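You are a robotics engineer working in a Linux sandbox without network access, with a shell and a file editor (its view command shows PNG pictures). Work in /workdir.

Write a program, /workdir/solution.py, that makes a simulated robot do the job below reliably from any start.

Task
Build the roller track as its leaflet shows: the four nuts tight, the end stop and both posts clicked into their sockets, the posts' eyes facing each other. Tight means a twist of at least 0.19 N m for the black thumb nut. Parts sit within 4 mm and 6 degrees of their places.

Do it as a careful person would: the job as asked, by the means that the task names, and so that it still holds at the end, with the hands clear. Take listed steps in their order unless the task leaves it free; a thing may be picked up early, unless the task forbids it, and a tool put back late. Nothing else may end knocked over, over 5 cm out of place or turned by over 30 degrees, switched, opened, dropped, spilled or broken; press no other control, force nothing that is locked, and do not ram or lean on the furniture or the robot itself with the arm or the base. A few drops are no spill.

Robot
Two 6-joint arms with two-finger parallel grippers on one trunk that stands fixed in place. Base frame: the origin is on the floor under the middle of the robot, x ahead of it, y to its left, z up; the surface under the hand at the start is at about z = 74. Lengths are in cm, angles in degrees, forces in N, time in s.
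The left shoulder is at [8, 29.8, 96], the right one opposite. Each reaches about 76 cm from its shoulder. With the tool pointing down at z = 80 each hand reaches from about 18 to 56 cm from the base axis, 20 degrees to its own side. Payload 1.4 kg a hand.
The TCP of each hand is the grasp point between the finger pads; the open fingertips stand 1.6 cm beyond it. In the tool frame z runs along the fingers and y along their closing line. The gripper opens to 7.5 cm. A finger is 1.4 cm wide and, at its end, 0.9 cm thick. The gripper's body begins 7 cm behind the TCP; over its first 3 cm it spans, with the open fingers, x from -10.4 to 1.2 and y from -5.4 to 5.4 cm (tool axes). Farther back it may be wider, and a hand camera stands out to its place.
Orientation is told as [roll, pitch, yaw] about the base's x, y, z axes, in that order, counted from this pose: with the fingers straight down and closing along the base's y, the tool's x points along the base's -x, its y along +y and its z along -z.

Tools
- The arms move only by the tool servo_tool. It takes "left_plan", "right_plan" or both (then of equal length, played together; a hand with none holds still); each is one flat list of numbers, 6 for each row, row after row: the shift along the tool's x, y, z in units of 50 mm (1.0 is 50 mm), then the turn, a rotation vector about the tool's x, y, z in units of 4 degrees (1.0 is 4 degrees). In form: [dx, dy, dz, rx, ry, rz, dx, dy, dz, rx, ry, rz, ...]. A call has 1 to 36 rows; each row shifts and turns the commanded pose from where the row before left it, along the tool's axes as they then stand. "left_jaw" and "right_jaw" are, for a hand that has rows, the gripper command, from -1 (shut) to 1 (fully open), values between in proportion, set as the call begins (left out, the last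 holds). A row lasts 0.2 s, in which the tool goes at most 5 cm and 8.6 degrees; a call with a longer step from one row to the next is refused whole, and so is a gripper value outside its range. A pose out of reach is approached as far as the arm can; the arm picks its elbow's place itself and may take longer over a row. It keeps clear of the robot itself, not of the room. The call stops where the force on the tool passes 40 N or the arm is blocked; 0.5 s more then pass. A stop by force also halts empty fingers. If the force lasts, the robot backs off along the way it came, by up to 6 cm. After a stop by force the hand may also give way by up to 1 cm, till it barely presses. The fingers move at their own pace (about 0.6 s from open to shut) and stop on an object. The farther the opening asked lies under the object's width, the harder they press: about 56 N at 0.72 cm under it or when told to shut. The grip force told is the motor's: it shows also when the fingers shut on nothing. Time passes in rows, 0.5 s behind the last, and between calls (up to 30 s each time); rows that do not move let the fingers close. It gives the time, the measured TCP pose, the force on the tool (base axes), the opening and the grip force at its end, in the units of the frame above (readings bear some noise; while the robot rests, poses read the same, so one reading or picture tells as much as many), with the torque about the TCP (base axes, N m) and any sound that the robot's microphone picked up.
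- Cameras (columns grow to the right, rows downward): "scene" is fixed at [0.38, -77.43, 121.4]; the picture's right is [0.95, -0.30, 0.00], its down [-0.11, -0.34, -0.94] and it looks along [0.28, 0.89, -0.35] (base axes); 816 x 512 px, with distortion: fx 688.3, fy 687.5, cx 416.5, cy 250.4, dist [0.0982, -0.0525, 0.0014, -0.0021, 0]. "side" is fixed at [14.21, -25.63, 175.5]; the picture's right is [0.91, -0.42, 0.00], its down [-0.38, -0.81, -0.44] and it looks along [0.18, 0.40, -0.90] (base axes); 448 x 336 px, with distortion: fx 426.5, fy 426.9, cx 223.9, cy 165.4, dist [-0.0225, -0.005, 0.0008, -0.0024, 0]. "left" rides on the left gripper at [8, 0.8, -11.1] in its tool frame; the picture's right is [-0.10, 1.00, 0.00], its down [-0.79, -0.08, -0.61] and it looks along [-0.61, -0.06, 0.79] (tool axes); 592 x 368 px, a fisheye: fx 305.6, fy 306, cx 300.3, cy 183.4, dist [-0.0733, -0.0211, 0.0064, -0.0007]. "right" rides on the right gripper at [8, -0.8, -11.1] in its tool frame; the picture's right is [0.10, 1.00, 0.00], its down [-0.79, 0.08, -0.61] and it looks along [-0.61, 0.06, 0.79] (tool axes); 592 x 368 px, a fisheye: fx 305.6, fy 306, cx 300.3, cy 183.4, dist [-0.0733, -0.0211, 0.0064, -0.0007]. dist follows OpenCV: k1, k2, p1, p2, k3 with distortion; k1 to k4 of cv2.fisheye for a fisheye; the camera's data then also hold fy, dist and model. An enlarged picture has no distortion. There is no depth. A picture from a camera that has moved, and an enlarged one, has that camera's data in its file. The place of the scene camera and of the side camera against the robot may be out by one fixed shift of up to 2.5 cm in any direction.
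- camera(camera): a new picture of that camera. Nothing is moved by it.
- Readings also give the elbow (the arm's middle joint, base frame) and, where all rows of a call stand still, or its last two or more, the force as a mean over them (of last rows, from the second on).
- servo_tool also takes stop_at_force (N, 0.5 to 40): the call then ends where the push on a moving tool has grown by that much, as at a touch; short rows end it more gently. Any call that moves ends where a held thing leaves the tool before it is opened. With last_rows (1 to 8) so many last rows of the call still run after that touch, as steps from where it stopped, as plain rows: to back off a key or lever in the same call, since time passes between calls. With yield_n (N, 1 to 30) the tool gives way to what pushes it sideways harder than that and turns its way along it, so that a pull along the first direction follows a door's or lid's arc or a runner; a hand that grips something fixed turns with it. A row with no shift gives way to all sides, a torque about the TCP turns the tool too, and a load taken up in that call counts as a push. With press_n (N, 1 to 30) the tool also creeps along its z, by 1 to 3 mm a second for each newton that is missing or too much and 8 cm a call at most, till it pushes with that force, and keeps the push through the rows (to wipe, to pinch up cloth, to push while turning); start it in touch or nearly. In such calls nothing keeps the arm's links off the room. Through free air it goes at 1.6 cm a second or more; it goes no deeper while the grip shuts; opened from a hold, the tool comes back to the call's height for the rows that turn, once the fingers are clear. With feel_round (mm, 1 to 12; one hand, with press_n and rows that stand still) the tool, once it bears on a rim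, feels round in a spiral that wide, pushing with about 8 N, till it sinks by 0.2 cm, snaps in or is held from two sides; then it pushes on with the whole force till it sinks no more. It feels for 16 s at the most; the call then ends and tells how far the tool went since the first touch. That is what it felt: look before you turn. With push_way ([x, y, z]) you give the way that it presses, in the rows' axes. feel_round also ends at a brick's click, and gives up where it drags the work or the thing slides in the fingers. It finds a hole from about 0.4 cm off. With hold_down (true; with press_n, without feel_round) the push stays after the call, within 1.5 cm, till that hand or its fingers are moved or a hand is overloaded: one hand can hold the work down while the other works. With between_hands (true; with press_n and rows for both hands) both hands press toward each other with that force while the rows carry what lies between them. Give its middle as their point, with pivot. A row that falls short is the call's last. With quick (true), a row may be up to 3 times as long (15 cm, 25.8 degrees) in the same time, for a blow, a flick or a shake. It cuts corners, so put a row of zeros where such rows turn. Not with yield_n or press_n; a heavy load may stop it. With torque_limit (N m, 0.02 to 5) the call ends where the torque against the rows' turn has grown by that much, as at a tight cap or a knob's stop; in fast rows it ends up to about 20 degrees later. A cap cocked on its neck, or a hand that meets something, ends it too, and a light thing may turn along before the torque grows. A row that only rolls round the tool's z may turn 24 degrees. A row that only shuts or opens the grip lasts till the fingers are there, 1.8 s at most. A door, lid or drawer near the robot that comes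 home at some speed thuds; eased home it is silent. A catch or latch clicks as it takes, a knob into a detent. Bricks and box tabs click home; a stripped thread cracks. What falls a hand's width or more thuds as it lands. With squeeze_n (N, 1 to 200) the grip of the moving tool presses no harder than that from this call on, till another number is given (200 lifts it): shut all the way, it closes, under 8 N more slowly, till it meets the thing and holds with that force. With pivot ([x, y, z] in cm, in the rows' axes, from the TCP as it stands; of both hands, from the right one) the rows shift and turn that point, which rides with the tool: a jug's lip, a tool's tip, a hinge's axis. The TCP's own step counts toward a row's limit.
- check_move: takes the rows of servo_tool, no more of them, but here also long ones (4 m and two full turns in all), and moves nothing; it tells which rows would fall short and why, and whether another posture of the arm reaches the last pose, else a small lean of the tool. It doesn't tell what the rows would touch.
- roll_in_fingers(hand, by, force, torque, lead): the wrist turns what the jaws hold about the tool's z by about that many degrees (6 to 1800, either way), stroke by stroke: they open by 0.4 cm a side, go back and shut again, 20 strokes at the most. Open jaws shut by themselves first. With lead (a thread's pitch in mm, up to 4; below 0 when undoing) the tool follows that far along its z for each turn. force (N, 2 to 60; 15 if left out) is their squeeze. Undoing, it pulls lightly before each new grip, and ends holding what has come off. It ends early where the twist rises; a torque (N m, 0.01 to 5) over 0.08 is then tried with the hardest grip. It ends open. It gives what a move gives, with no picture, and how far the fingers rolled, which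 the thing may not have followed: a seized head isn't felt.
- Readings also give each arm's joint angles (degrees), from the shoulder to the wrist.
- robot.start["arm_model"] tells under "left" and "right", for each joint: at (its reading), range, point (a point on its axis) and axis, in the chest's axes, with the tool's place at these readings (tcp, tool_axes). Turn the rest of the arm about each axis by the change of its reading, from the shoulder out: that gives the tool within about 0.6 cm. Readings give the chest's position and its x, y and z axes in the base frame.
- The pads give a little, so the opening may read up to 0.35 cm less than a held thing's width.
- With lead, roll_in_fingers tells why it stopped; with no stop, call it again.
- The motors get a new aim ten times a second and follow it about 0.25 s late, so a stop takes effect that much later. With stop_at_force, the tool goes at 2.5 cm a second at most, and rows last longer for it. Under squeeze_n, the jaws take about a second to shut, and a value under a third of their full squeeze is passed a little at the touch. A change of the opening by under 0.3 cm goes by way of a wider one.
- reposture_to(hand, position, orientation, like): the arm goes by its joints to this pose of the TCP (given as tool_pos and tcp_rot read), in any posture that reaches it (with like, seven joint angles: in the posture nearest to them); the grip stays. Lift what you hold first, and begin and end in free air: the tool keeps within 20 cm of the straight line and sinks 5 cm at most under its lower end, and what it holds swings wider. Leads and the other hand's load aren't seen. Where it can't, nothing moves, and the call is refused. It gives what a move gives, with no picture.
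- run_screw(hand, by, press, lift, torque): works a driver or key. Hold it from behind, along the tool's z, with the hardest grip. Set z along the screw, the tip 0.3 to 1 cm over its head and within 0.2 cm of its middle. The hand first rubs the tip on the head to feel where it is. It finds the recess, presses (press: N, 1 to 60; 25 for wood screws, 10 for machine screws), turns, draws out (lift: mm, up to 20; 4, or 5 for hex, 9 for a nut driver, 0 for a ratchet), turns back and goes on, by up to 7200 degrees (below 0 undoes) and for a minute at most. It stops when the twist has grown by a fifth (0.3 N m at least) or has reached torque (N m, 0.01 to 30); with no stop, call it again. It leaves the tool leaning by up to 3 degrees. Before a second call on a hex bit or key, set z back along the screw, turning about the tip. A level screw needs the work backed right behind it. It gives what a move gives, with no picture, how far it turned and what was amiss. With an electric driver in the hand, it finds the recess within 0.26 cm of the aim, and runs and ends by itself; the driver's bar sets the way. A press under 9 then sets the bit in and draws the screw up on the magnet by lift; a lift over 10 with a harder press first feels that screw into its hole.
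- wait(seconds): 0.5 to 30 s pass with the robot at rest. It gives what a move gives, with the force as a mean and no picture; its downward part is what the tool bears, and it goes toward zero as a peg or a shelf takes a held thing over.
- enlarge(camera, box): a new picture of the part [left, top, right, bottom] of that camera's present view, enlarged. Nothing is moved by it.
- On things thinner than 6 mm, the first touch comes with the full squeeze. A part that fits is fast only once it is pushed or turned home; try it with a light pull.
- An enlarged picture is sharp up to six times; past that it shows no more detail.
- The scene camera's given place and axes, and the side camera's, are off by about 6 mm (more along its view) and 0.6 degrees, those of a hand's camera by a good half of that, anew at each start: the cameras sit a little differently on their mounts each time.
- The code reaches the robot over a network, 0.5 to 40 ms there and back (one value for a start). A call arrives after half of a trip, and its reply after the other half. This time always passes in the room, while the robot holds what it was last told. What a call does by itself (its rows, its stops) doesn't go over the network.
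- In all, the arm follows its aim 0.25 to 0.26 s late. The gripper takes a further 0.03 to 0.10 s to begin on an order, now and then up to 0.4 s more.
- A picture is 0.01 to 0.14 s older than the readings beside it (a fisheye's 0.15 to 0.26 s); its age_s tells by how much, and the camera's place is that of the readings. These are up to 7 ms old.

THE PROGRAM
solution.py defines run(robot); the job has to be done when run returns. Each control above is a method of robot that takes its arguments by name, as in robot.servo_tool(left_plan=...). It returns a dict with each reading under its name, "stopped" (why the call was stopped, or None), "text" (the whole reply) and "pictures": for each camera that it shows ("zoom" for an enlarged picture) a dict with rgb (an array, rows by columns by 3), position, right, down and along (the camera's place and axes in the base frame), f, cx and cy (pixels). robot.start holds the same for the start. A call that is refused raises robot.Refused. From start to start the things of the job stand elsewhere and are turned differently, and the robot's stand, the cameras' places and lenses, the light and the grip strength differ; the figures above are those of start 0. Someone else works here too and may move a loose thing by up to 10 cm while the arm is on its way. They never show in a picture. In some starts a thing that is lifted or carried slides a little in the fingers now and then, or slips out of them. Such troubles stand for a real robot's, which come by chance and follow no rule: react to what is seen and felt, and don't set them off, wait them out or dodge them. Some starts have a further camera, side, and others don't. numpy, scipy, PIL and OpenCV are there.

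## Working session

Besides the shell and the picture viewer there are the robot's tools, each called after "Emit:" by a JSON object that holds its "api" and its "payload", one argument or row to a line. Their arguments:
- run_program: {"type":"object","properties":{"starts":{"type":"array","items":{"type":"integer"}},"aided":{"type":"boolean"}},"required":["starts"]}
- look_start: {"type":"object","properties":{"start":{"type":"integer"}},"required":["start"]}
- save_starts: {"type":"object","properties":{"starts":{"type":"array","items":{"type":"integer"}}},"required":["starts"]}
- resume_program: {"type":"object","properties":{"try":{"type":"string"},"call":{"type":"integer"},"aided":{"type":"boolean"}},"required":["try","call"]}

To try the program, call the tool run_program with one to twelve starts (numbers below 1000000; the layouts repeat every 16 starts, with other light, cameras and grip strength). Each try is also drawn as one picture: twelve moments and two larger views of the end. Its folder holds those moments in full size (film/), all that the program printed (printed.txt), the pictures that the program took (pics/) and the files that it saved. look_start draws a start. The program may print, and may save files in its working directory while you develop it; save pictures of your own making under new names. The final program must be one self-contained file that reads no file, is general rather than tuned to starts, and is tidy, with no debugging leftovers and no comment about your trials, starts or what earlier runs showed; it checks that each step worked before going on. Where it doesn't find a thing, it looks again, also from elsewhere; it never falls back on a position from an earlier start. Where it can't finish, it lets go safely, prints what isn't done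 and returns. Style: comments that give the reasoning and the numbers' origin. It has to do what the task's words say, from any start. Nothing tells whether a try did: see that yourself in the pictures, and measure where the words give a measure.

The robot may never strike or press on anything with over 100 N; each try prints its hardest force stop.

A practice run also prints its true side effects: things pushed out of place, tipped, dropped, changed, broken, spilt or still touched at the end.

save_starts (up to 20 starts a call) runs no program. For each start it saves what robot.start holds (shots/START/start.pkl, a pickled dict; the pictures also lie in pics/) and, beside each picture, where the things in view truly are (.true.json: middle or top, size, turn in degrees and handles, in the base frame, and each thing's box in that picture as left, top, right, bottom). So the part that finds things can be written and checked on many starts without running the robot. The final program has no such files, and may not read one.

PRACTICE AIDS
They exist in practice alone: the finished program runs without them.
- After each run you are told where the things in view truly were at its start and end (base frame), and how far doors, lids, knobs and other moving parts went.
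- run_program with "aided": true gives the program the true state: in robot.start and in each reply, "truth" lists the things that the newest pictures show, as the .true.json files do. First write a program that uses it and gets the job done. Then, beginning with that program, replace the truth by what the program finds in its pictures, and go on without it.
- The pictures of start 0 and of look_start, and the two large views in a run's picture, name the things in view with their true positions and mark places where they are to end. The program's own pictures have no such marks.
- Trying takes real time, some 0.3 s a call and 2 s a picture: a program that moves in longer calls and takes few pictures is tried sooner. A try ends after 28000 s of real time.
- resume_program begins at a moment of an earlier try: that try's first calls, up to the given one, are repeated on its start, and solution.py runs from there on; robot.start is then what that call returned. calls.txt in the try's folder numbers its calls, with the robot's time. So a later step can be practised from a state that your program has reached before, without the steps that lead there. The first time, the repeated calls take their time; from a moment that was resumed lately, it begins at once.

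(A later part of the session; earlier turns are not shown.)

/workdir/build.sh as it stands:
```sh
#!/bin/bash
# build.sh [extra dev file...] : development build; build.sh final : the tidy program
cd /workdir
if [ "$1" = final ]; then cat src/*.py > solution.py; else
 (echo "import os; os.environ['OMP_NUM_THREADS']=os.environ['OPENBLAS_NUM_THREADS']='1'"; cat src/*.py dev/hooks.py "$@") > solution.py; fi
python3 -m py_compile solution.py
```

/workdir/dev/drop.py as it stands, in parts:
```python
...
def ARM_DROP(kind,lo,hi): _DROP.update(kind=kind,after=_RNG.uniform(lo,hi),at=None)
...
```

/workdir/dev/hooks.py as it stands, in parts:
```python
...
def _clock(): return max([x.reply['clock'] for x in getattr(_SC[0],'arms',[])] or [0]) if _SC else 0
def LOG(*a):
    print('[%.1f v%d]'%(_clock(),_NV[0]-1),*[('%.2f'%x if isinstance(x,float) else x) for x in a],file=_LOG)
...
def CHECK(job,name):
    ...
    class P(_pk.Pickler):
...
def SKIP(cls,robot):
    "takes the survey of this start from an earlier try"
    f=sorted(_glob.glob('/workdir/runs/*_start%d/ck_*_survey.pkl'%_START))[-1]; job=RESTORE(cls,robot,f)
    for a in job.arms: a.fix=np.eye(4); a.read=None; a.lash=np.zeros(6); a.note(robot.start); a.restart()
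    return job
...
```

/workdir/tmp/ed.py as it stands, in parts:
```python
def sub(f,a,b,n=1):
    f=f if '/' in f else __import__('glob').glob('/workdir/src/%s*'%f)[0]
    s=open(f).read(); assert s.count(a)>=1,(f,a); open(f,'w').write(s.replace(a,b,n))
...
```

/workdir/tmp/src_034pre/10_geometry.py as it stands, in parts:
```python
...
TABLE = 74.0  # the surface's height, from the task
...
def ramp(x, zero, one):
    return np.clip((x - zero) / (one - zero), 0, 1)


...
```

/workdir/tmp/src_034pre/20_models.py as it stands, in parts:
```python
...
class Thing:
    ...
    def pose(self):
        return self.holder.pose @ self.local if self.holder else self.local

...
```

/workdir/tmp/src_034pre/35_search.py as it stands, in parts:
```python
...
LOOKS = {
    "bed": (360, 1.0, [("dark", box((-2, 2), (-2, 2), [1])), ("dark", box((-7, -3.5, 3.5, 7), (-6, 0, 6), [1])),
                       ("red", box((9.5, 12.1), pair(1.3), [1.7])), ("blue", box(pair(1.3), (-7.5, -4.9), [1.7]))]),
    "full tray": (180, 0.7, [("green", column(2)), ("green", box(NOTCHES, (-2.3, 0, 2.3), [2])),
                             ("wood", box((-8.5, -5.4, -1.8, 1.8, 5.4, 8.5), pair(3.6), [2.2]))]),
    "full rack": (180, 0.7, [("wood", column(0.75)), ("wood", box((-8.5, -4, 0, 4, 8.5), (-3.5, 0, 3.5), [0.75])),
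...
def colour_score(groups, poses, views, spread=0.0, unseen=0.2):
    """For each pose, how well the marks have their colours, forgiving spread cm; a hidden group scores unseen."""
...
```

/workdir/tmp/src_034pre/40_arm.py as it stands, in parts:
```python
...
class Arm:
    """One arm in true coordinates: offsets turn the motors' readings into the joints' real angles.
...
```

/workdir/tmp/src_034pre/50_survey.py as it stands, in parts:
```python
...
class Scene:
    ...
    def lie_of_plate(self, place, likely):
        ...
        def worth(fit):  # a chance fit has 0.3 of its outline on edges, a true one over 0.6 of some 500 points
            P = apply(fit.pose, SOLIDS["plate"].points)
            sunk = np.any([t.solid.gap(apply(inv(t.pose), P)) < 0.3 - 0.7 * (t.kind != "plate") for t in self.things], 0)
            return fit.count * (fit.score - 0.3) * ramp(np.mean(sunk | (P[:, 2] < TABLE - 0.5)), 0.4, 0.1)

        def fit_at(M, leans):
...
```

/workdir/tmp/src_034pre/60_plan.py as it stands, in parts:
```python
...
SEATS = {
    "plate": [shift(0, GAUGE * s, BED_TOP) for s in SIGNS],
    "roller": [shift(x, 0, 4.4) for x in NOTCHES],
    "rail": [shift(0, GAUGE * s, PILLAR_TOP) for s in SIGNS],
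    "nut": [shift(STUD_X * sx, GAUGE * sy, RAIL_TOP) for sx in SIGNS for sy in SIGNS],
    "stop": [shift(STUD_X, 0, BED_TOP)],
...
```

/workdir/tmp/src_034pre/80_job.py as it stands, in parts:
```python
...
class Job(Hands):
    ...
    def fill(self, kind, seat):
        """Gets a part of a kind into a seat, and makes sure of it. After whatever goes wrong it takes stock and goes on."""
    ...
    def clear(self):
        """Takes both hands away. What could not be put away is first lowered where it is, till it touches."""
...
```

```bash
cd /workdir; cat dev/s1.py dev/s3.py; cat dev/dv.py; cat dev/lg.sh; cat tmp/ed.py; ls runs | tail -30
```

```text
from off import *
import re
def cases(run,letters):
    out=[]
    for d in sorted(glob.glob('/workdir/runs/%s_start*'%run)):
        for name,a,b in re.findall(r'VIEWS (\w+) \[(\d+), (\d+)\]',open(d+'/log.txt').read()):
            if name[0] in letters: out.append((os.path.basename(d),name,[int(a),int(b)]))
    return out
def case(d,name,idx,kind):
    job=job_from(d,name); V=load(d,idx); 
    thing=[t for t in job.things if t.kind==kind and not t.holder and t.bounds[:,2].min()>TABLE+2]
    thing=max(thing,key=lambda t:t.middle[2]); job.things.remove(thing); job.views=V
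    return job,thing,V
SOLIDS['lying plate']=SOLIDS['plate']
NX=np.arange(-2,3)*PITCH
LOOKS['lying plate']=(360,0.5,[("busy",column(3.6)),("busy",box(NX,[0],[3.6])),("busy",box(pair(9.9),[0],(1,3.5))),("pale",box((-9,-5.4,-1.8,1.8,5.4,9),[0],(1,3.8))),("not busy",box((-8,-4,0,4,8),[0],[1.6]))])
LOOKS['plate']=(180,0.5,[("busy",column(4.2)),("busy",box(NX,[0],[4.2])),("pale",box((-9,-5.4,-1.8,1.8,5.4,9),[0],(2,4.4)))])
def refine(M,V,known,big):
    t=Thing('plate',M); frame=level(M); frame[:3,3]=t.middle
    starts=[(0,0,0,a,b,0) for a,b in ((0,0),(0,10),(0,-10),(20,0),(-20,0))] if big else [np.zeros(6)]
    return best_fit([t],V,(1.5,1.5,1.5,20,8,8),starts,known,frame,1.0)
if __name__=='__main__':
  ims=[]; C=cases('033','p')
  sel=list(map(int,sys.argv[1:])) or range(len(C))
  for i in sel:
    d,name,idx=C[i]; job,thing,V=case(d,name,idx,'plate'); t0=time.time()
    near=lambda P: norm((P-thing.middle)[:,:2])<14
    G=[('b',h.pose@M) for h,M in job.berths('plate')]
    for lift in (0,1.5,3,4.5):
        G+=[('u%.1f'%lift,M) for M in candidates('plate',V,near,2,shift(z=lift),0.15)]
        G+=[('l%.1f'%lift,M) for M in candidates('lying plate',V,near,2,shift(0,3.6,lift+.3)@Rx(90),0.15)]
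    t1=time.time()
    F=[(n,refine(M,V,job.things,False)) for n,M in G]
    F.sort(key=lambda x:-x[1].score); F+=[(n+'+',refine(f.pose,V,job.things,True)) for n,f in F[:3]]; F.sort(key=lambda x:-x[1].score)
    print(i,d[-2:],name,'%.0f %.0f'%(t1-t0,time.time()-t1),[(n,round(float(f.score),2),f.count,Thing('plate',f.pose).middle.round(1).tolist(),round(tilt(f.pose))) for n,f in F[:6:1]][::2],flush=True)
    im=draw(V[0],[Thing('plate',F[0][1].pose)],0.55,label='%d %s %s %.2f'%(i,d[-2:],name,F[0][1].score)); cv2.imwrite('/workdir/tmp/s_%02d.png'%i,im)
from off import *
import re
exec(open('s1.py').read().split("SOLIDS['lying")[0].split('import re')[1])
C=cases('033','p'); found={}
for i in map(int,sys.argv[1:]):
    d,name,idx=C[i]; job,thing,V=case(d,name,idx,'plate'); t0=time.time()
    def no(*a): raise Missing('x')
    job.close_view=no
    if name=='pb' and (d,'pa') in found: job.things.append(Thing('plate',found[d,'pa']))
    try: pose=job.lie_of_plate(thing.middle*(1,1,0)+(0,0,75),[h.pose@M for h,M in job.berths('plate')])
    except Missing: print(i,'missing'); continue
    found[d,name]=pose; thing.put(pose,None); job.things.append(thing); t1=time.time(); job.stuck=[]
    pickle.dump(pose,open('/workdir/tmp/pp_%d.pkl'%i,'wb'))
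    try:
        p=job.next_move([thing],SEATS['plate'][name=='pb'],0); o='%s %s %.1f %s lean %.0f hold %s roll %d'%(p.thing.kind,p.arm.side,p.cost,type(p.grasp).__name__,tilt(p.thing.pose@p.grasp.pick),p.grasp.hold[:3,3].round(1),p.grasp.roll)
    except Trouble as t: o=str(t)
    print(i,d[-2:],name,'%.0fs %.0fs'%(t1-t0,time.time()-t1),o,flush=True)
    im=draw(V[0],[thing],0.55,label='%d %s %s'%(i,d[-2:],name)); cv2.imwrite('/workdir/tmp/s_%02d.png'%i,im)
from off import *
import re
# dv.py run names [which view] : the views taken after each drop
ims=[]
for d in sorted(glob.glob('/workdir/runs/%s_start*'%sys.argv[1])):
    for name,a,b in re.findall(r'VIEWS (\w+) \[(\d+), (\d+)\]',open(d+'/log.txt').read()):
        if name[0] in sys.argv[2]:
            for v in load(os.path.basename(d),[int((a,b)[int(sys.argv[3])])]): ims.append(draw(v,[],float(sys.argv[4]),label='%s %s %d'%(d[-2:],name,v.index)))
n=int(sys.argv[5]); o=int(sys.argv[6]) if len(sys.argv)>6 else 0
tile(ims[o:o+n*n],n)
#!/bin/bash
grep -hE '^\[|Error|Trouble|line ' /workdir/runs/$1*/log.txt | grep -v calib | sed -E 's/ +/ /g; s/\[ /[/g; s/ \]/]/g; s/([ [-])0\./\1./g' | cut -c1-${2:-170}
def sub(f,a,b,n=1):
    f=f if '/' in f else __import__('glob').glob('/workdir/src/%s*'%f)[0]
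    s=open(f).read(); assert s.count(a)>=1,(f,a); open(f,'w').write(s.replace(a,b,n))
def cut(f,a,b,new):
    "replaces from a up to (not including) b"
    f=f if '/' in f else __import__('glob').glob('/workdir/src/%s*'%f)[0]
    s=open(f).read(); i=s.index(a); j=s.index(b,i) if b else len(s); open(f,'w').write(s[:i]+new+s[j:])
031_start41
031_start43
031_start44
031_start45
031_start47
031_start50
032_start60
032_start61
032_start62
032_start63
032_start64
032_start65
032_start66
032_start67
032_start68
032_start69
032_start71
032_start72
033_start60
033_start61
033_start62
033_start63
033_start64
033_start65
033_start66
033_start67
033_start68
033_start69
033_start71
033_start72
```

```bash
cd /workdir; PYTHONPATH=tmp python3 - <<'E'
from ed import *
sub('50',"""            return fit.count * (fit.score - 0.3) * ramp(np.mean(sunk | (P[:, 2] < TABLE - 0.5)), 0.4, 0.1)
""","""            pale = colour_score(LOOKS["plate"][2][-1:], fit.pose[None], self.views[-2:])[0]
            return fit.count * (fit.score - 0.3) * ramp(np.mean(sunk | (P[:, 2] < TABLE - 0.5)), 0.4, 0.1) * ramp(pale, 0.3, 0.7)
""")
E
cat > dev/e21.py <<'E'
_an2=Arm.note
def _capped(self,reply):
    _an2(self,reply)
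    if reply['clock']>520: raise RuntimeError('practice cap')
Arm.note=_capped
def run(robot):
    try:
        job=SKIP(Job,robot)
        for k in (0,1):
            if k==0 or _clock()<260:
                if k or _START%3: ARM_DROP('plate',2,7)
                job.fill('plate',SEATS['plate'][k]); CHECK(job,'plate%d'%k)
        job.clear()
    except Exception: LOG(_tb.format_exc())
E
./build.sh dev/drop.py dev/e21.py; cd dev; (python3 s3.py 3 4 5 0 1 2 > ../tmp/a.txt 2>&1 &) ; python3 s3.py 8 9 10 11 12 | grep -v "^\[" ; sleep 20; cat ../tmp/a.txt | cut -c1-200
```

```text
plate 262.8921157279198 0.8036247427737927 522 [214, 260, 261] [37.72 31.98 77.5 ] 0.45371217114767365
8 66 pa 32s 1s plate left 1.0 Grasp lean 0 hold [0.  0.  3.9] roll 0
plate 134.234764680673 0.5739484993483123 490 [103, 133, 134] [33.85 32.45 75.81] 86.4207718653283
9 66 pb 35s 5s the plate cannot be brought to its seat from where it seems to be
plate 217.2472592217506 0.6978887531533894 546 [175, 181, 209] [37.88 36.64 77.69] 2.5715595280381307
10 67 pb 32s 0s plate left 0.3 Grasp lean 3 hold [0.  0.  3.9] roll 0
plate 159.25987892870955 0.6074515037233775 518 [147, 159, 159] [56.69 29.31 75.85] 50.39099146683692
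11 68 pa 28s 2s the plate cannot be brought to its seat from where it seems to be
plate 222.36950121066297 0.7403356459617089 505 [178, 215, 222] [42.35 26.11 77.35] 13.547145494139382
12 68 pb 27s 0s plate left 0.7 Grasp lean 14 hold [0.  0.  3.9] roll 0
plate 242.02105550512277 0.7384439411324688 552 [201, 202, 242] [40.49 24.1  78.85] 1.048971559246311
3 62 pb 34s 0s plate left 0.2 Grasp lean 1 hold [0.  0.  3.9] roll 0
plate 155.75456848177777 0.5608954245925926 597 [31, 85, 100] [38.69 14.43 80.38] 17.519584904552346
4 63 pb 34s 0s plate left 0.3 Grasp lean 12 hold [0.  0.  3.9] roll 0
plate 193.41702227104574 0.6939246889430667 491 [100, 191, 192] [51.25 31.61 77.67] 2.5321438223153354
5 64 pa 30s 0s plate left 0.2 Grasp lean 3 hold [0.  0.  3.9] roll 0
plate 260.25099729342344 0.807311885562229 513 [238, 256, 257] [36.41 14.47 77.36] 0.1378415130239722
0 60 pa 27s 0s plate left 1.1 Grasp lean 0 hold [0.  0.  3.9] roll 0
plate 167.0445439535366 0.7502548354542765 371 [57, 65, 163] [27.05  8.25 77.04] 1.308473549062416
1 61 pb 26s 1s plate left 1.0 Grasp lean 1 hold [0.  0.  3.9] roll 0
```

Emit:
{"api": "run_program", "payload": {
  "starts": [60,61,62,63,64,65,66,67,68,69,71,72]
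}}

```text
start 60: the program ran to its end; ended at 100 s after 45 calls; force stops 0; side effects: none; picture: runs/034_start60/film.png
truly, at the start (base frame, cm): track bed middle [32.6, 13.9, 77.9], turned -88.0 degrees; notched side plate middle [48.6, 20.2, 77.1], turned -72.0 degrees; guide rail middle [52.9, -6.2, 74.6], turned -88.0 degrees; notched side plate middle [53.6, 21.8, 77.1], turned -72.0 degrees; guide rail middle [57.6, -15.4, 74.6], turned -93.0 degrees; track roller middle [27.9, -3.7, 76.0], turned -88.0 degrees; track roller middle [28.1, -7.3, 76.0], turned -88.0 degrees; track roller middle [28.2, -10.9, 76.0], turned -88.0 degrees; track roller middle [28.3, -14.5, 76.0], turned -88.0 degrees; track roller middle [28.4, -18.1, 76.0], turned -88.0 degrees; black thumb nut middle [47.4, -11.1, 74.7], turned -150.0 degrees; black thumb nut middle [36.7, -12.3, 74.7], turned -108.0 degrees; black thumb nut middle [45.3, 5.6, 74.7], turned -164.0 degrees; black thumb nut middle [42.5, -22.5, 74.7], turned -87.0 degrees; light sender middle [48.2, -6.1, 78.2], turned -102.0 degrees; reflector post middle [42.1, -7.2, 78.2], turned 137.0 degrees
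truly, at the end (base frame, cm): track bed middle [32.6, 13.9, 77.9], turned -88.0 degrees; notched side plate middle [36.1, 14.1, 77.3], turned -88.0 degrees; guide rail middle [52.9, -6.2, 74.6], turned -88.0 degrees; notched side plate middle [28.9, 13.8, 77.3], turned -88.0 degrees; guide rail middle [57.6, -15.4, 74.6], turned -93.0 degrees; track roller middle [27.9, -3.7, 76.0], turned -88.0 degrees; track roller middle [28.1, -7.3, 76.0], turned -88.0 degrees; track roller middle [28.2, -10.9, 76.0], turned -88.0 degrees; track roller middle [28.3, -14.5, 76.0], turned -88.0 degrees; track roller middle [28.4, -18.1, 76.0], turned -88.0 degrees; black thumb nut middle [47.4, -11.1, 74.7], turned -150.0 degrees; black thumb nut middle [36.7, -12.3, 74.7], turned -108.0 degrees; black thumb nut middle [45.3, 5.6, 74.7], turned -164.0 degrees; black thumb nut middle [42.5, -22.5, 74.7], turned -87.0 degrees; light sender middle [48.2, -6.1, 78.2], turned -102.0 degrees; reflector post middle [42.1, -7.2, 78.2], turned 137.0 degrees
Trouble: the plate slipped out of the fingers

start 61: the program ran to its end; ended at 207 s after 95 calls; force stops 0; side effects: none; picture: runs/034_start61/film.png
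truly, at the start (base frame, cm): track bed middle [30.4, 8.3, 77.9], turned -90.0 degrees; notched side plate middle [42.0, 17.1, 77.1], turned -91.0 degrees; guide rail middle [52.2, -17.0, 74.6], turned -83.0 degrees; notched side plate middle [47.2, 17.0, 77.1], turned -91.0 degrees; guide rail middle [57.8, -13.9, 74.6], turned -90.0 degrees; track roller middle [28.2, -9.7, 76.0], turned -90.0 degrees; track roller middle [28.2, -13.3, 76.0], turned -90.0 degrees; track roller middle [28.2, -16.9, 76.0], turned -90.0 degrees; track roller middle [28.2, -20.5, 76.0], turned -90.0 degrees; track roller middle [28.2, -24.1, 76.0], turned -90.0 degrees; black thumb nut middle [55.9, 6.8, 74.7], turned -2.0 degrees; black thumb nut middle [38.8, -7.8, 74.7], turned 50.0 degrees; black thumb nut middle [44.2, -28.9, 74.7], turned 64.0 degrees; black thumb nut middle [27.2, -29.7, 74.7], turned 50.0 degrees; light sender middle [55.6, 14.1, 78.2], turned 48.0 degrees; reflector post middle [37.3, -29.0, 78.2], turned 59.0 degrees
truly, at the end (base frame, cm): track bed middle [30.4, 8.3, 77.9], turned -90.0 degrees; notched side plate middle [34.0, 8.4, 77.3], turned 90.0 degrees; guide rail middle [52.2, -17.0, 74.6], turned -83.0 degrees; notched side plate middle [26.8, 8.4, 77.3], turned 90.0 degrees; guide rail middle [57.8, -13.9, 74.6], turned -90.0 degrees; track roller middle [28.2, -9.7, 76.0], turned -90.0 degrees; track roller middle [28.2, -13.3, 76.0], turned -90.0 degrees; track roller middle [28.2, -16.9, 76.0], turned -90.0 degrees; track roller middle [28.2, -20.5, 76.0], turned -90.0 degrees; track roller middle [28.2, -24.1, 76.0], turned -90.0 degrees; black thumb nut middle [55.9, 6.8, 74.7], turned -2.0 degrees; black thumb nut middle [38.8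, -7.8, 74.7], turned 50.0 degrees; black thumb nut middle [44.2, -28.9, 74.7], turned 64.0 degrees; black thumb nut middle [27.2, -29.7, 74.7], turned 50.0 degrees; light sender middle [55.6, 14.1, 78.2], turned 48.0 degrees; reflector post middle [37.3, -29.0, 78.2], turned 59.0 degrees
Trouble: the plate slipped out of the fingers
Trouble: the plate slipped out of the fingers

start 62: the program ran to its end; ended at 202 s after 64 calls; force stops 1, the hardest at 40 N; side effects: track side0 is still touched; picture: runs/034_start62/film.png
truly, at the start (base frame, cm): track bed middle [43.9, 24.3, 77.9], turned -89.0 degrees; notched side plate middle [56.4, 27.2, 77.1], turned -94.0 degrees; guide rail middle [59.6, -3.0, 74.6], turned -90.0 degrees; notched side plate middle [61.5, 26.8, 77.1], turned -94.0 degrees; guide rail middle [66.0, -0.2, 74.6], turned -83.0 degrees; track roller middle [39.3, 6.5, 76.0], turned -90.0 degrees; track roller middle [39.3, 2.9, 76.0], turned -90.0 degrees; track roller middle [39.3, -0.7, 76.0], turned -90.0 degrees; track roller middle [39.3, -4.3, 76.0], turned -90.0 degrees; track roller middle [39.3, -7.9, 76.0], turned -90.0 degrees; black thumb nut middle [57.3, 13.1, 74.7], turned -77.0 degrees; black thumb nut middle [39.7, -13.6, 74.7], turned -155.0 degrees; black thumb nut middle [47.3, -11.8, 74.7], turned -28.0 degrees; black thumb nut middle [54.6, 5.4, 74.7], turned -145.0 degrees; light sender middle [66.9, 36.2, 78.2], turned -24.0 degrees; reflector post middle [47.1, -4.4, 78.2], turned -9.0 degrees
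truly, at the end (base frame, cm): track bed middle [43.9, 24.3, 77.9], turned -89.0 degrees; notched side plate middle [53.4, 24.4, 77.0], turned -111.0 degrees; guide rail middle [59.6, -3.0, 74.6], turned -90.0 degrees; notched side plate middle [63.3, 26.6, 77.1], turned -95.0 degrees; guide rail middle [66.0, -0.2, 74.6], turned -83.0 degrees; track roller middle [39.3, 6.5, 76.0], turned -90.0 degrees; track roller middle [39.3, 2.9, 76.0], turned -90.0 degrees; track roller middle [39.3, -0.7, 76.0], turned -90.0 degrees; track roller middle [39.3, -4.3, 76.0], turned -90.0 degrees; track roller middle [39.3, -7.9, 76.0], turned -90.0 degrees; black thumb nut middle [57.3, 13.1, 74.7], turned -77.0 degrees; black thumb nut middle [39.7, -13.6, 74.7], turned -155.0 degrees; black thumb nut middle [47.3, -11.8, 74.7], turned -28.0 degrees; black thumb nut middle [54.6, 5.4, 74.7], turned -145.0 degrees; light sender middle [67.1, 36.2, 78.2], turned -19.0 degrees; reflector post middle [47.1, -4.4, 78.2], turned -9.0 degrees
Trouble: the plate slipped out of the fingers
Trouble: the plate is not rightly between the fingers, which shut to 0.6 cm
Trouble: the hand does not get down to the plate
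Trouble: the plate cannot be brought to its seat from where it seems to be
Trouble: the plate is not rightly between the fingers, which shut to 0.6 cm

start 63: the program ran to its end; ended at 190 s after 97 calls; force stops 0; side effects: none; picture: runs/034_start63/film.png
truly, at the start (base frame, cm): track bed middle [32.3, 15.2, 77.9], turned -100.0 degrees; notched side plate middle [46.2, 19.2, 77.1], turned -92.0 degrees; guide rail middle [52.7, -6.3, 74.6], turned -91.0 degrees; notched side plate middle [51.4, 19.0, 77.1], turned -92.0 degrees; guide rail middle [56.3, -5.0, 74.6], turned -91.0 degrees; track roller middle [31.7, -3.7, 76.0], turned -92.0 degrees; track roller middle [31.6, -7.3, 76.0], turned -92.0 degrees; track roller middle [31.5, -10.9, 76.0], turned -92.0 degrees; track roller middle [31.3, -14.4, 76.0], turned -92.0 degrees; track roller middle [31.2, -18.0, 76.0], turned -92.0 degrees; black thumb nut middle [48.3, 4.7, 74.7], turned -152.0 degrees; black thumb nut middle [42.8, -3.7, 74.7], turned 118.0 degrees; black thumb nut middle [46.0, -16.4, 74.7], turned 139.0 degrees; black thumb nut middle [35.5, -24.8, 74.7], turned -46.0 degrees; light sender middle [56.9, 10.5, 78.2], turned -100.0 degrees; reflector post middle [26.8, -24.1, 78.2], turned -86.0 degrees
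truly, at the end (base frame, cm): track bed middle [32.3, 15.2, 77.9], turned -100.0 degrees; notched side plate middle [35.8, 14.4, 77.3], turned 80.0 degrees; guide rail middle [52.7, -6.3, 74.6], turned -91.0 degrees; notched side plate middle [28.8, 15.9, 77.3], turned 80.0 degrees; guide rail middle [56.3, -5.0, 74.6], turned -91.0 degrees; track roller middle [31.7, -3.7, 76.0], turned -92.0 degrees; track roller middle [31.6, -7.3, 76.0], turned -92.0 degrees; track roller middle [31.5, -10.9, 76.0], turned -92.0 degrees; track roller middle [31.3, -14.4, 76.0], turned -92.0 degrees; track roller middle [31.2, -18.0, 76.0], turned -92.0 degrees; black thumb nut middle [48.3, 4.7, 74.7], turned -152.0 degrees; black thumb nut middle [42.8, -3.7, 74.7], turned 118.0 degrees; black thumb nut middle [46.0, -16.4, 74.7], turned 139.0 degrees; black thumb nut middle [35.5, -24.8, 74.7], turned -46.0 degrees; light sender middle [56.9, 10.5, 78.2], turned -100.0 degrees; reflector post middle [26.8, -24.1, 78.2], turned -86.0 degrees
Trouble: the plate slipped out of the fingers

start 64: the program ran to its end; ended at 195 s after 87 calls; force stops 0; side effects: none; picture: runs/034_start64/film.png
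truly, at the start (base frame, cm): track bed middle [31.3, 27.6, 77.9], turned -95.0 degrees; notched side plate middle [50.4, 30.6, 77.1], turned -111.0 degrees; guide rail middle [50.0, -5.5, 74.6], turned -90.0 degrees; notched side plate middle [55.3, 28.8, 77.1], turned -111.0 degrees; guide rail middle [57.3, 5.8, 74.6], turned -96.0 degrees; track roller middle [29.3, 6.4, 76.0], turned -90.0 degrees; track roller middle [29.3, 2.8, 76.0], turned -90.0 degrees; track roller middle [29.3, -0.8, 76.0], turned -90.0 degrees; track roller middle [29.3, -4.4, 76.0], turned -90.0 degrees; track roller middle [29.3, -8.0, 76.0], turned -90.0 degrees; black thumb nut middle [39.8, 8.9, 74.7], turned 82.0 degrees; black thumb nut middle [39.9, -10.7, 74.7], turned -100.0 degrees; black thumb nut middle [21.8, -5.5, 74.7], turned -131.0 degrees; black thumb nut middle [42.1, -16.2, 74.7], turned -91.0 degrees; light sender middle [45.4, 6.0, 78.2], turned 102.0 degrees; reflector post middle [43.0, -2.4, 78.2], turned -102.0 degrees
truly, at the end (base frame, cm): track bed middle [31.3, 27.6, 77.9], turned -95.0 degrees; notched side plate middle [34.8, 27.4, 77.3], turned 85.0 degrees; guide rail middle [50.0, -5.5, 74.6], turned -90.0 degrees; notched side plate middle [27.7, 27.9, 77.3], turned 85.0 degrees; guide rail middle [57.3, 5.8, 74.6], turned -96.0 degrees; track roller middle [29.3, 6.4, 76.0], turned -90.0 degrees; track roller middle [29.3, 2.8, 76.0], turned -90.0 degrees; track roller middle [29.3, -0.8, 76.0], turned -90.0 degrees; track roller middle [29.3, -4.4, 76.0], turned -90.0 degrees; track roller middle [29.3, -8.0, 76.0], turned -90.0 degrees; black thumb nut middle [39.8, 8.9, 74.7], turned 82.0 degrees; black thumb nut middle [39.9, -10.7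, 74.7], turned -100.0 degrees; black thumb nut middle [21.8, -5.5, 74.7], turned -131.0 degrees; black thumb nut middle [42.1, -16.2, 74.7], turned -91.0 degrees; light sender middle [45.4, 6.0, 78.2], turned 102.0 degrees; reflector post middle [43.0, -2.4, 78.2], turned -102.0 degrees
Trouble: the plate slipped out of the fingers
Trouble: the plate slipped out of the fingers

start 65: the program ran to its end; ended at 245 s after 112 calls; force stops 0; side effects: none; picture: runs/034_start65/film.png
truly, at the start (base frame, cm): track bed middle [43.9, 29.2, 77.9], turned -93.0 degrees; notched side plate middle [57.0, 21.1, 77.1], turned -91.0 degrees; guide rail middle [61.7, -4.5, 74.6], turned -91.0 degrees; notched side plate middle [62.2, 21.0, 77.1], turned -91.0 degrees; guide rail middle [67.2, -9.8, 74.6], turned -94.0 degrees; track roller middle [38.8, 2.6, 76.0], turned -83.0 degrees; track roller middle [39.2, -1.0, 76.0], turned -83.0 degrees; track roller middle [39.7, -4.5, 76.0], turned -83.0 degrees; track roller middle [40.1, -8.1, 76.0], turned -83.0 degrees; track roller middle [40.6, -11.7, 76.0], turned -83.0 degrees; black thumb nut middle [41.1, 11.2, 74.7], turned -69.0 degrees; black thumb nut middle [48.2, -11.5, 74.7], turned 85.0 degrees; black thumb nut middle [55.5, -16.2, 74.7], turned 92.0 degrees; black thumb nut middle [57.5, 2.1, 74.7], turned -31.0 degrees; light sender middle [48.3, -4.6, 78.2], turned 26.0 degrees; reflector post middle [68.8, 32.8, 78.2], turned 125.0 degrees
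truly, at the end (base frame, cm): track bed middle [43.9, 29.2, 77.9], turned -93.0 degrees; notched side plate middle [47.5, 29.1, 77.3], turned 87.0 degrees; guide rail middle [61.7, -4.5, 74.6], turned -91.0 degrees; notched side plate middle [40.3, 29.5, 77.3], turned 87.0 degrees; guide rail middle [67.2, -9.8, 74.6], turned -94.0 degrees; track roller middle [38.8, 2.6, 76.0], turned -83.0 degrees; track roller middle [39.2, -1.0, 76.0], turned -83.0 degrees; track roller middle [39.7, -4.5, 76.0], turned -83.0 degrees; track roller middle [40.1, -8.1, 76.0], turned -83.0 degrees; track roller middle [40.6, -11.7, 76.0], turned -83.0 degrees; black thumb nut middle [41.1, 11.2, 74.7], turned -69.0 degrees; black thumb nut middle [48.2, -11.5, 74.7], turned 85.0 degrees; black thumb nut middle [55.5, -16.2, 74.7], turned 92.0 degrees; black thumb nut middle [57.5, 2.1, 74.7], turned -31.0 degrees; light sender middle [48.3, -4.6, 78.2], turned 26.0 degrees; reflector post middle [68.8, 32.8, 78.2], turned 125.0 degrees
Trouble: the plate slipped out of the fingers
Trouble: the plate slipped out of the fingers

start 66: the program ran to its end; ended at 203 s after 101 calls; force stops 0; side effects: none; picture: runs/034_start66/film.png
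truly, at the start (base frame, cm): track bed middle [33.9, 32.3, 77.9], turned -95.0 degrees; notched side plate middle [46.7, 31.0, 77.1], turned -90.0 degrees; guide rail middle [53.2, 2.1, 74.6], turned 93.0 degrees; notched side plate middle [51.9, 31.0, 77.1], turned -90.0 degrees; guide rail middle [58.2, 8.5, 74.6], turned -87.0 degrees; track roller middle [31.1, 12.6, 76.0], turned -91.0 degrees; track roller middle [31.1, 9.0, 76.0], turned -91.0 degrees; track roller middle [31.1, 5.4, 76.0], turned -91.0 degrees; track roller middle [31.0, 1.8, 76.0], turned -91.0 degrees; track roller middle [31.0, -1.8, 76.0], turned -91.0 degrees; black thumb nut middle [57.1, 28.2, 74.7], turned 37.0 degrees; black thumb nut middle [50.3, 44.9, 74.7], turned 158.0 degrees; black thumb nut middle [45.5, 4.1, 74.7], turned 36.0 degrees; black thumb nut middle [33.3, -7.6, 74.7], turned 103.0 degrees; light sender middle [56.7, 23.6, 78.2], turned 83.0 degrees; reflector post middle [42.4, 14.3, 78.2], turned -72.0 degrees
truly, at the end (base frame, cm): track bed middle [33.9, 32.3, 77.9], turned -95.0 degrees; notched side plate middle [37.5, 32.0, 77.3], turned 85.0 degrees; guide rail middle [53.2, 2.1, 74.6], turned 93.0 degrees; notched side plate middle [30.3, 32.6, 77.3], turned -95.0 degrees; guide rail middle [58.2, 8.5, 74.6], turned -87.0 degrees; track roller middle [31.1, 12.6, 76.0], turned -91.0 degrees; track roller middle [31.1, 9.0, 76.0], turned -91.0 degrees; track roller middle [31.1, 5.4, 76.0], turned -91.0 degrees; track roller middle [31.0, 1.8, 76.0], turned -91.0 degrees; track roller middle [31.0, -1.8, 76.0], turned -91.0 degrees; black thumb nut middle [57.1, 28.2, 74.7], turned 37.0 degrees; black thumb nut middle [50.3, 44.9, 74.7], turned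 158.0 degrees; black thumb nut middle [45.5, 4.1, 74.7], turned 36.0 degrees; black thumb nut middle [33.3, -7.6, 74.7], turned 103.0 degrees; light sender middle [56.7, 23.6, 78.2], turned 83.0 degrees; reflector post middle [42.4, 14.3, 78.2], turned -72.0 degrees
Trouble: the plate slipped out of the fingers

start 67: the program ran to its end; ended at 140 s after 49 calls; force stops 0; side effects: none; picture: runs/034_start67/film.png
truly, at the start (base frame, cm): track bed middle [34.3, 36.5, 77.9], turned 91.0 degrees; notched side plate middle [50.2, 37.5, 77.1], turned -108.0 degrees; guide rail middle [50.5, -10.6, 74.6], turned -2.0 degrees; notched side plate middle [55.1, 35.9, 77.1], turned -108.0 degrees; guide rail middle [54.7, 6.8, 74.6], turned 120.0 degrees; track roller middle [29.8, 12.2, 76.0], turned -93.0 degrees; track roller middle [29.7, 8.6, 76.0], turned -93.0 degrees; track roller middle [29.5, 5.0, 76.0], turned -93.0 degrees; track roller middle [29.3, 1.4, 76.0], turned -93.0 degrees; track roller middle [29.2, -2.2, 76.0], turned -93.0 degrees; black thumb nut middle [58.4, 21.6, 74.7], turned 124.0 degrees; black thumb nut middle [20.4, 5.2, 74.7], turned -171.0 degrees; black thumb nut middle [22.4, 22.5, 74.7], turned -41.0 degrees; black thumb nut middle [22.5, -11.8, 74.7], turned -129.0 degrees; light sender middle [32.5, 19.0, 78.2], turned -160.0 degrees; reflector post middle [44.0, 20.0, 78.2], turned -4.0 degrees
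truly, at the end (base frame, cm): track bed middle [34.3, 36.5, 77.9], turned 91.0 degrees; notched side plate middle [30.7, 36.4, 77.3], turned -89.0 degrees; guide rail middle [50.5, -10.6, 74.6], turned -2.0 degrees; notched side plate middle [37.9, 36.5, 77.3], turned -89.0 degrees; guide rail middle [54.7, 6.8, 74.6], turned 120.0 degrees; track roller middle [29.8, 12.2, 76.0], turned -93.0 degrees; track roller middle [29.7, 8.6, 76.0], turned -93.0 degrees; track roller middle [29.5, 5.0, 76.0], turned -93.0 degrees; track roller middle [29.3, 1.4, 76.0], turned -93.0 degrees; track roller middle [29.2, -2.2, 76.0], turned -93.0 degrees; black thumb nut middle [58.4, 21.6, 74.7], turned 124.0 degrees; black thumb nut middle [20.4, 5.2, 74.7], turned -171.0 degrees; black thumb nut middle [22.4, 22.5, 74.7], turned -41.0 degrees; black thumb nut middle [22.5, -11.8, 74.7], turned -129.0 degrees; light sender middle [32.5, 19.0, 78.2], turned -160.0 degrees; reflector post middle [44.0, 20.0, 78.2], turned -4.0 degrees
Trouble: the plate slipped out of the fingers
Trouble: the plate slipped out of the fingers

start 68: the program ran to its end; ended at 244 s after 111 calls; force stops 0; side effects: none; picture: runs/034_start68/film.png
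truly, at the start (base frame, cm): track bed middle [44.6, 27.1, 77.9], turned -90.0 degrees; notched side plate middle [59.2, 30.0, 77.1], turned -92.0 degrees; guide rail middle [62.9, 1.6, 74.6], turned -85.0 degrees; notched side plate middle [64.4, 29.8, 77.1], turned -92.0 degrees; guide rail middle [67.2, 1.0, 74.6], turned -90.0 degrees; track roller middle [42.4, 5.8, 76.0], turned -96.0 degrees; track roller middle [42.1, 2.2, 76.0], turned -96.0 degrees; track roller middle [41.7, -1.3, 76.0], turned -96.0 degrees; track roller middle [41.4, -4.9, 76.0], turned -96.0 degrees; track roller middle [41.0, -8.5, 76.0], turned -96.0 degrees; black thumb nut middle [32.0, 19.3, 74.7], turned 167.0 degrees; black thumb nut middle [31.9, -9.8, 74.7], turned -114.0 degrees; black thumb nut middle [55.5, 8.7, 74.7], turned -49.0 degrees; black thumb nut middle [45.4, -14.8, 74.7], turned -33.0 degrees; light sender middle [53.6, -7.6, 78.2], turned -113.0 degrees; reflector post middle [35.8, -14.8, 78.2], turned 65.0 degrees
truly, at the end (base frame, cm): track bed middle [44.6, 27.1, 77.9], turned -90.0 degrees; notched side plate middle [48.2, 27.0, 77.3], turned 90.0 degrees; guide rail middle [62.9, 1.6, 74.6], turned -85.0 degrees; notched side plate middle [41.0, 27.2, 77.3], turned 90.0 degrees; guide rail middle [67.2, 1.0, 74.6], turned -90.0 degrees; track roller middle [42.4, 5.8, 76.0], turned -96.0 degrees; track roller middle [42.1, 2.2, 76.0], turned -96.0 degrees; track roller middle [41.7, -1.3, 76.0], turned -96.0 degrees; track roller middle [41.4, -4.9, 76.0], turned -96.0 degrees; track roller middle [41.0, -8.5, 76.0], turned -96.0 degrees; black thumb nut middle [32.0, 19.3, 74.7], turned 167.0 degrees; black thumb nut middle [31.9, -9.8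, 74.7], turned -114.0 degrees; black thumb nut middle [55.5, 8.7, 74.7], turned -49.0 degrees; black thumb nut middle [45.4, -14.8, 74.7], turned -33.0 degrees; light sender middle [53.6, -7.6, 78.2], turned -113.0 degrees; reflector post middle [35.8, -14.8, 78.2], turned 65.0 degrees
Trouble: the plate slipped out of the fingers
Trouble: the plate slipped out of the fingers

start 69: the program ran to its end; ended at 196 s after 99 calls; force stops 0; side effects: none; picture: runs/034_start69/film.png
truly, at the start (base frame, cm): track bed middle [43.3, 34.0, 77.9], turned -81.0 degrees; notched side plate middle [56.8, 24.9, 77.1], turned -92.0 degrees; guide rail middle [59.7, 0.3, 74.6], turned -74.0 degrees; notched side plate middle [62.0, 24.7, 77.1], turned -92.0 degrees; guide rail middle [68.0, 13.3, 74.6], turned 97.0 degrees; track roller middle [39.3, 6.5, 76.0], turned -90.0 degrees; track roller middle [39.3, 2.9, 76.0], turned -90.0 degrees; track roller middle [39.3, -0.7, 76.0], turned -90.0 degrees; track roller middle [39.3, -4.3, 76.0], turned -90.0 degrees; track roller middle [39.3, -7.9, 76.0], turned -90.0 degrees; black thumb nut middle [34.1, 13.2, 74.7], turned 100.0 degrees; black thumb nut middle [50.5, -14.1, 74.7], turned -140.0 degrees; black thumb nut middle [40.3, 12.4, 74.7], turned 127.0 degrees; black thumb nut middle [31.7, 5.0, 74.7], turned 135.0 degrees; light sender middle [48.5, -8.9, 78.2], turned -15.0 degrees; reflector post middle [67.1, -7.9, 78.2], turned -155.0 degrees
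truly, at the end (base frame, cm): track bed middle [43.3, 34.0, 77.9], turned -81.0 degrees; notched side plate middle [46.9, 34.6, 77.3], turned 98.0 degrees; guide rail middle [59.7, 0.3, 74.6], turned -74.0 degrees; notched side plate middle [39.8, 33.4, 77.3], turned 99.0 degrees; guide rail middle [68.0, 13.3, 74.6], turned 97.0 degrees; track roller middle [39.3, 6.5, 76.0], turned -90.0 degrees; track roller middle [39.3, 2.9, 76.0], turned -90.0 degrees; track roller middle [39.3, -0.7, 76.0], turned -90.0 degrees; track roller middle [39.3, -4.3, 76.0], turned -90.0 degrees; track roller middle [39.3, -7.9, 76.0], turned -90.0 degrees; black thumb nut middle [34.1, 13.2, 74.7], turned 100.0 degrees; black thumb nut middle [50.5, -14.1, 74.7], turned -140.0 degrees; black thumb nut middle [40.3, 12.4, 74.7], turned 127.0 degrees; black thumb nut middle [31.7, 5.0, 74.7], turned 135.0 degrees; light sender middle [48.5, -8.9, 78.2], turned -15.0 degrees; reflector post middle [67.1, -7.9, 78.2], turned -155.0 degrees
Trouble: the plate slipped out of the fingers

start 71: the program ran to its end; ended at 279 s after 94 calls; force stops 0; side effects: none; picture: runs/034_start71/film.png
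truly, at the start (base frame, cm): track bed middle [32.1, 19.2, 77.9], turned -85.0 degrees; notched side plate middle [45.1, 19.0, 77.1], turned -88.0 degrees; guide rail middle [52.2, -9.0, 74.6], turned -83.0 degrees; notched side plate middle [50.3, 19.2, 77.1], turned -88.0 degrees; guide rail middle [58.2, -6.2, 74.6], turned -84.0 degrees; track roller middle [26.8, -1.4, 76.0], turned -92.0 degrees; track roller middle [26.7, -5.0, 76.0], turned -92.0 degrees; track roller middle [26.6, -8.6, 76.0], turned -92.0 degrees; track roller middle [26.5, -12.2, 76.0], turned -92.0 degrees; track roller middle [26.3, -15.8, 76.0], turned -92.0 degrees; black thumb nut middle [55.9, 30.0, 74.7], turned -93.0 degrees; black thumb nut middle [38.1, 0.0, 74.7], turned -168.0 degrees; black thumb nut middle [34.6, -16.8, 74.7], turned 29.0 degrees; black thumb nut middle [45.3, -13.1, 74.7], turned 173.0 degrees; light sender middle [43.4, 2.0, 78.2], turned 156.0 degrees; reflector post middle [57.0, 11.5, 78.2], turned -95.0 degrees
truly, at the end (base frame, cm): track bed middle [32.1, 19.2, 77.9], turned -85.0 degrees; notched side plate middle [35.7, 19.6, 77.3], turned 95.0 degrees; guide rail middle [52.2, -9.0, 74.6], turned -83.0 degrees; notched side plate middle [25.6, 14.3, 75.3], turned 173.0 degrees; guide rail middle [58.2, -6.2, 74.6], turned -84.0 degrees; track roller middle [26.8, -1.4, 76.0], turned -92.0 degrees; track roller middle [26.7, -5.0, 76.0], turned -92.0 degrees; track roller middle [26.6, -8.6, 76.0], turned -92.0 degrees; track roller middle [26.5, -12.2, 76.0], turned -92.0 degrees; track roller middle [26.3, -15.8, 76.0], turned -92.0 degrees; black thumb nut middle [55.9, 30.0, 74.7], turned -93.0 degrees; black thumb nut middle [38.1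, 0.0, 74.7], turned -168.0 degrees; black thumb nut middle [34.6, -16.8, 74.7], turned 29.0 degrees; black thumb nut middle [45.3, -13.1, 74.7], turned 173.0 degrees; light sender middle [43.4, 2.0, 78.2], turned 156.0 degrees; reflector post middle [57.0, 11.5, 78.2], turned -95.0 degrees
Trouble: the plate slipped out of the fingers
Trouble: the plate slipped out of the fingers
Trouble: the plate cannot be brought to its seat from where it seems to be
Trouble: the plate cannot be brought to its seat from where it seems to be
Trouble: the plate cannot be brought to its seat from where it seems to be
Trouble: the plate cannot be brought to its seat from where it seems to be

start 72: the program ran to its end; ended at 148 s after 76 calls; force stops 0; side effects: none; picture: runs/034_start72/film.png
truly, at the start (base frame, cm): track bed middle [29.9, 24.7, 77.9], turned -88.0 degrees; notched side plate middle [42.4, 25.9, 77.1], turned -93.0 degrees; guide rail middle [46.3, 0.7, 74.6], turned -89.0 degrees; notched side plate middle [47.5, 25.6, 77.1], turned -93.0 degrees; guide rail middle [53.7, -0.8, 74.6], turned -92.0 degrees; track roller middle [22.7, 6.2, 76.0], turned -93.0 degrees; track roller middle [22.5, 2.6, 76.0], turned -93.0 degrees; track roller middle [22.3, -0.9, 76.0], turned -93.0 degrees; track roller middle [22.1, -4.5, 76.0], turned -93.0 degrees; track roller middle [21.9, -8.1, 76.0], turned -93.0 degrees; black thumb nut middle [34.4, -11.3, 74.7], turned 138.0 degrees; black thumb nut middle [49.0, -17.6, 74.7], turned -68.0 degrees; black thumb nut middle [53.3, 26.2, 74.7], turned 145.0 degrees; black thumb nut middle [39.9, -1.7, 74.7], turned -27.0 degrees; light sender middle [33.9, -6.3, 78.2], turned -126.0 degrees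; reflector post middle [33.6, 8.1, 78.2], turned 8.0 degrees
truly, at the end (base frame, cm): track bed middle [29.9, 24.7, 77.9], turned -88.0 degrees; notched side plate middle [33.5, 24.9, 77.3], turned 92.0 degrees; guide rail middle [46.3, 0.7, 74.6], turned -89.0 degrees; notched side plate middle [26.3, 24.7, 77.3], turned 92.0 degrees; guide rail middle [53.7, -0.8, 74.6], turned -92.0 degrees; track roller middle [22.7, 6.2, 76.0], turned -93.0 degrees; track roller middle [22.5, 2.6, 76.0], turned -93.0 degrees; track roller middle [22.3, -0.9, 76.0], turned -93.0 degrees; track roller middle [22.1, -4.5, 76.0], turned -93.0 degrees; track roller middle [21.9, -8.1, 76.0], turned -93.0 degrees; black thumb nut middle [34.4, -11.3, 74.7], turned 138.0 degrees; black thumb nut middle [49.0, -17.6, 74.7], turned -68.0 degrees; black thumb nut middle [53.3, 26.2, 74.7], turned 145.0 degrees; black thumb nut middle [39.9, -1.7, 74.7], turned -27.0 degrees; light sender middle [33.9, -6.3, 78.2], turned -126.0 degrees; reflector post middle [33.6, 8.1, 78.2], turned 8.0 degrees
Trouble: the plate slipped out of the fingers
```

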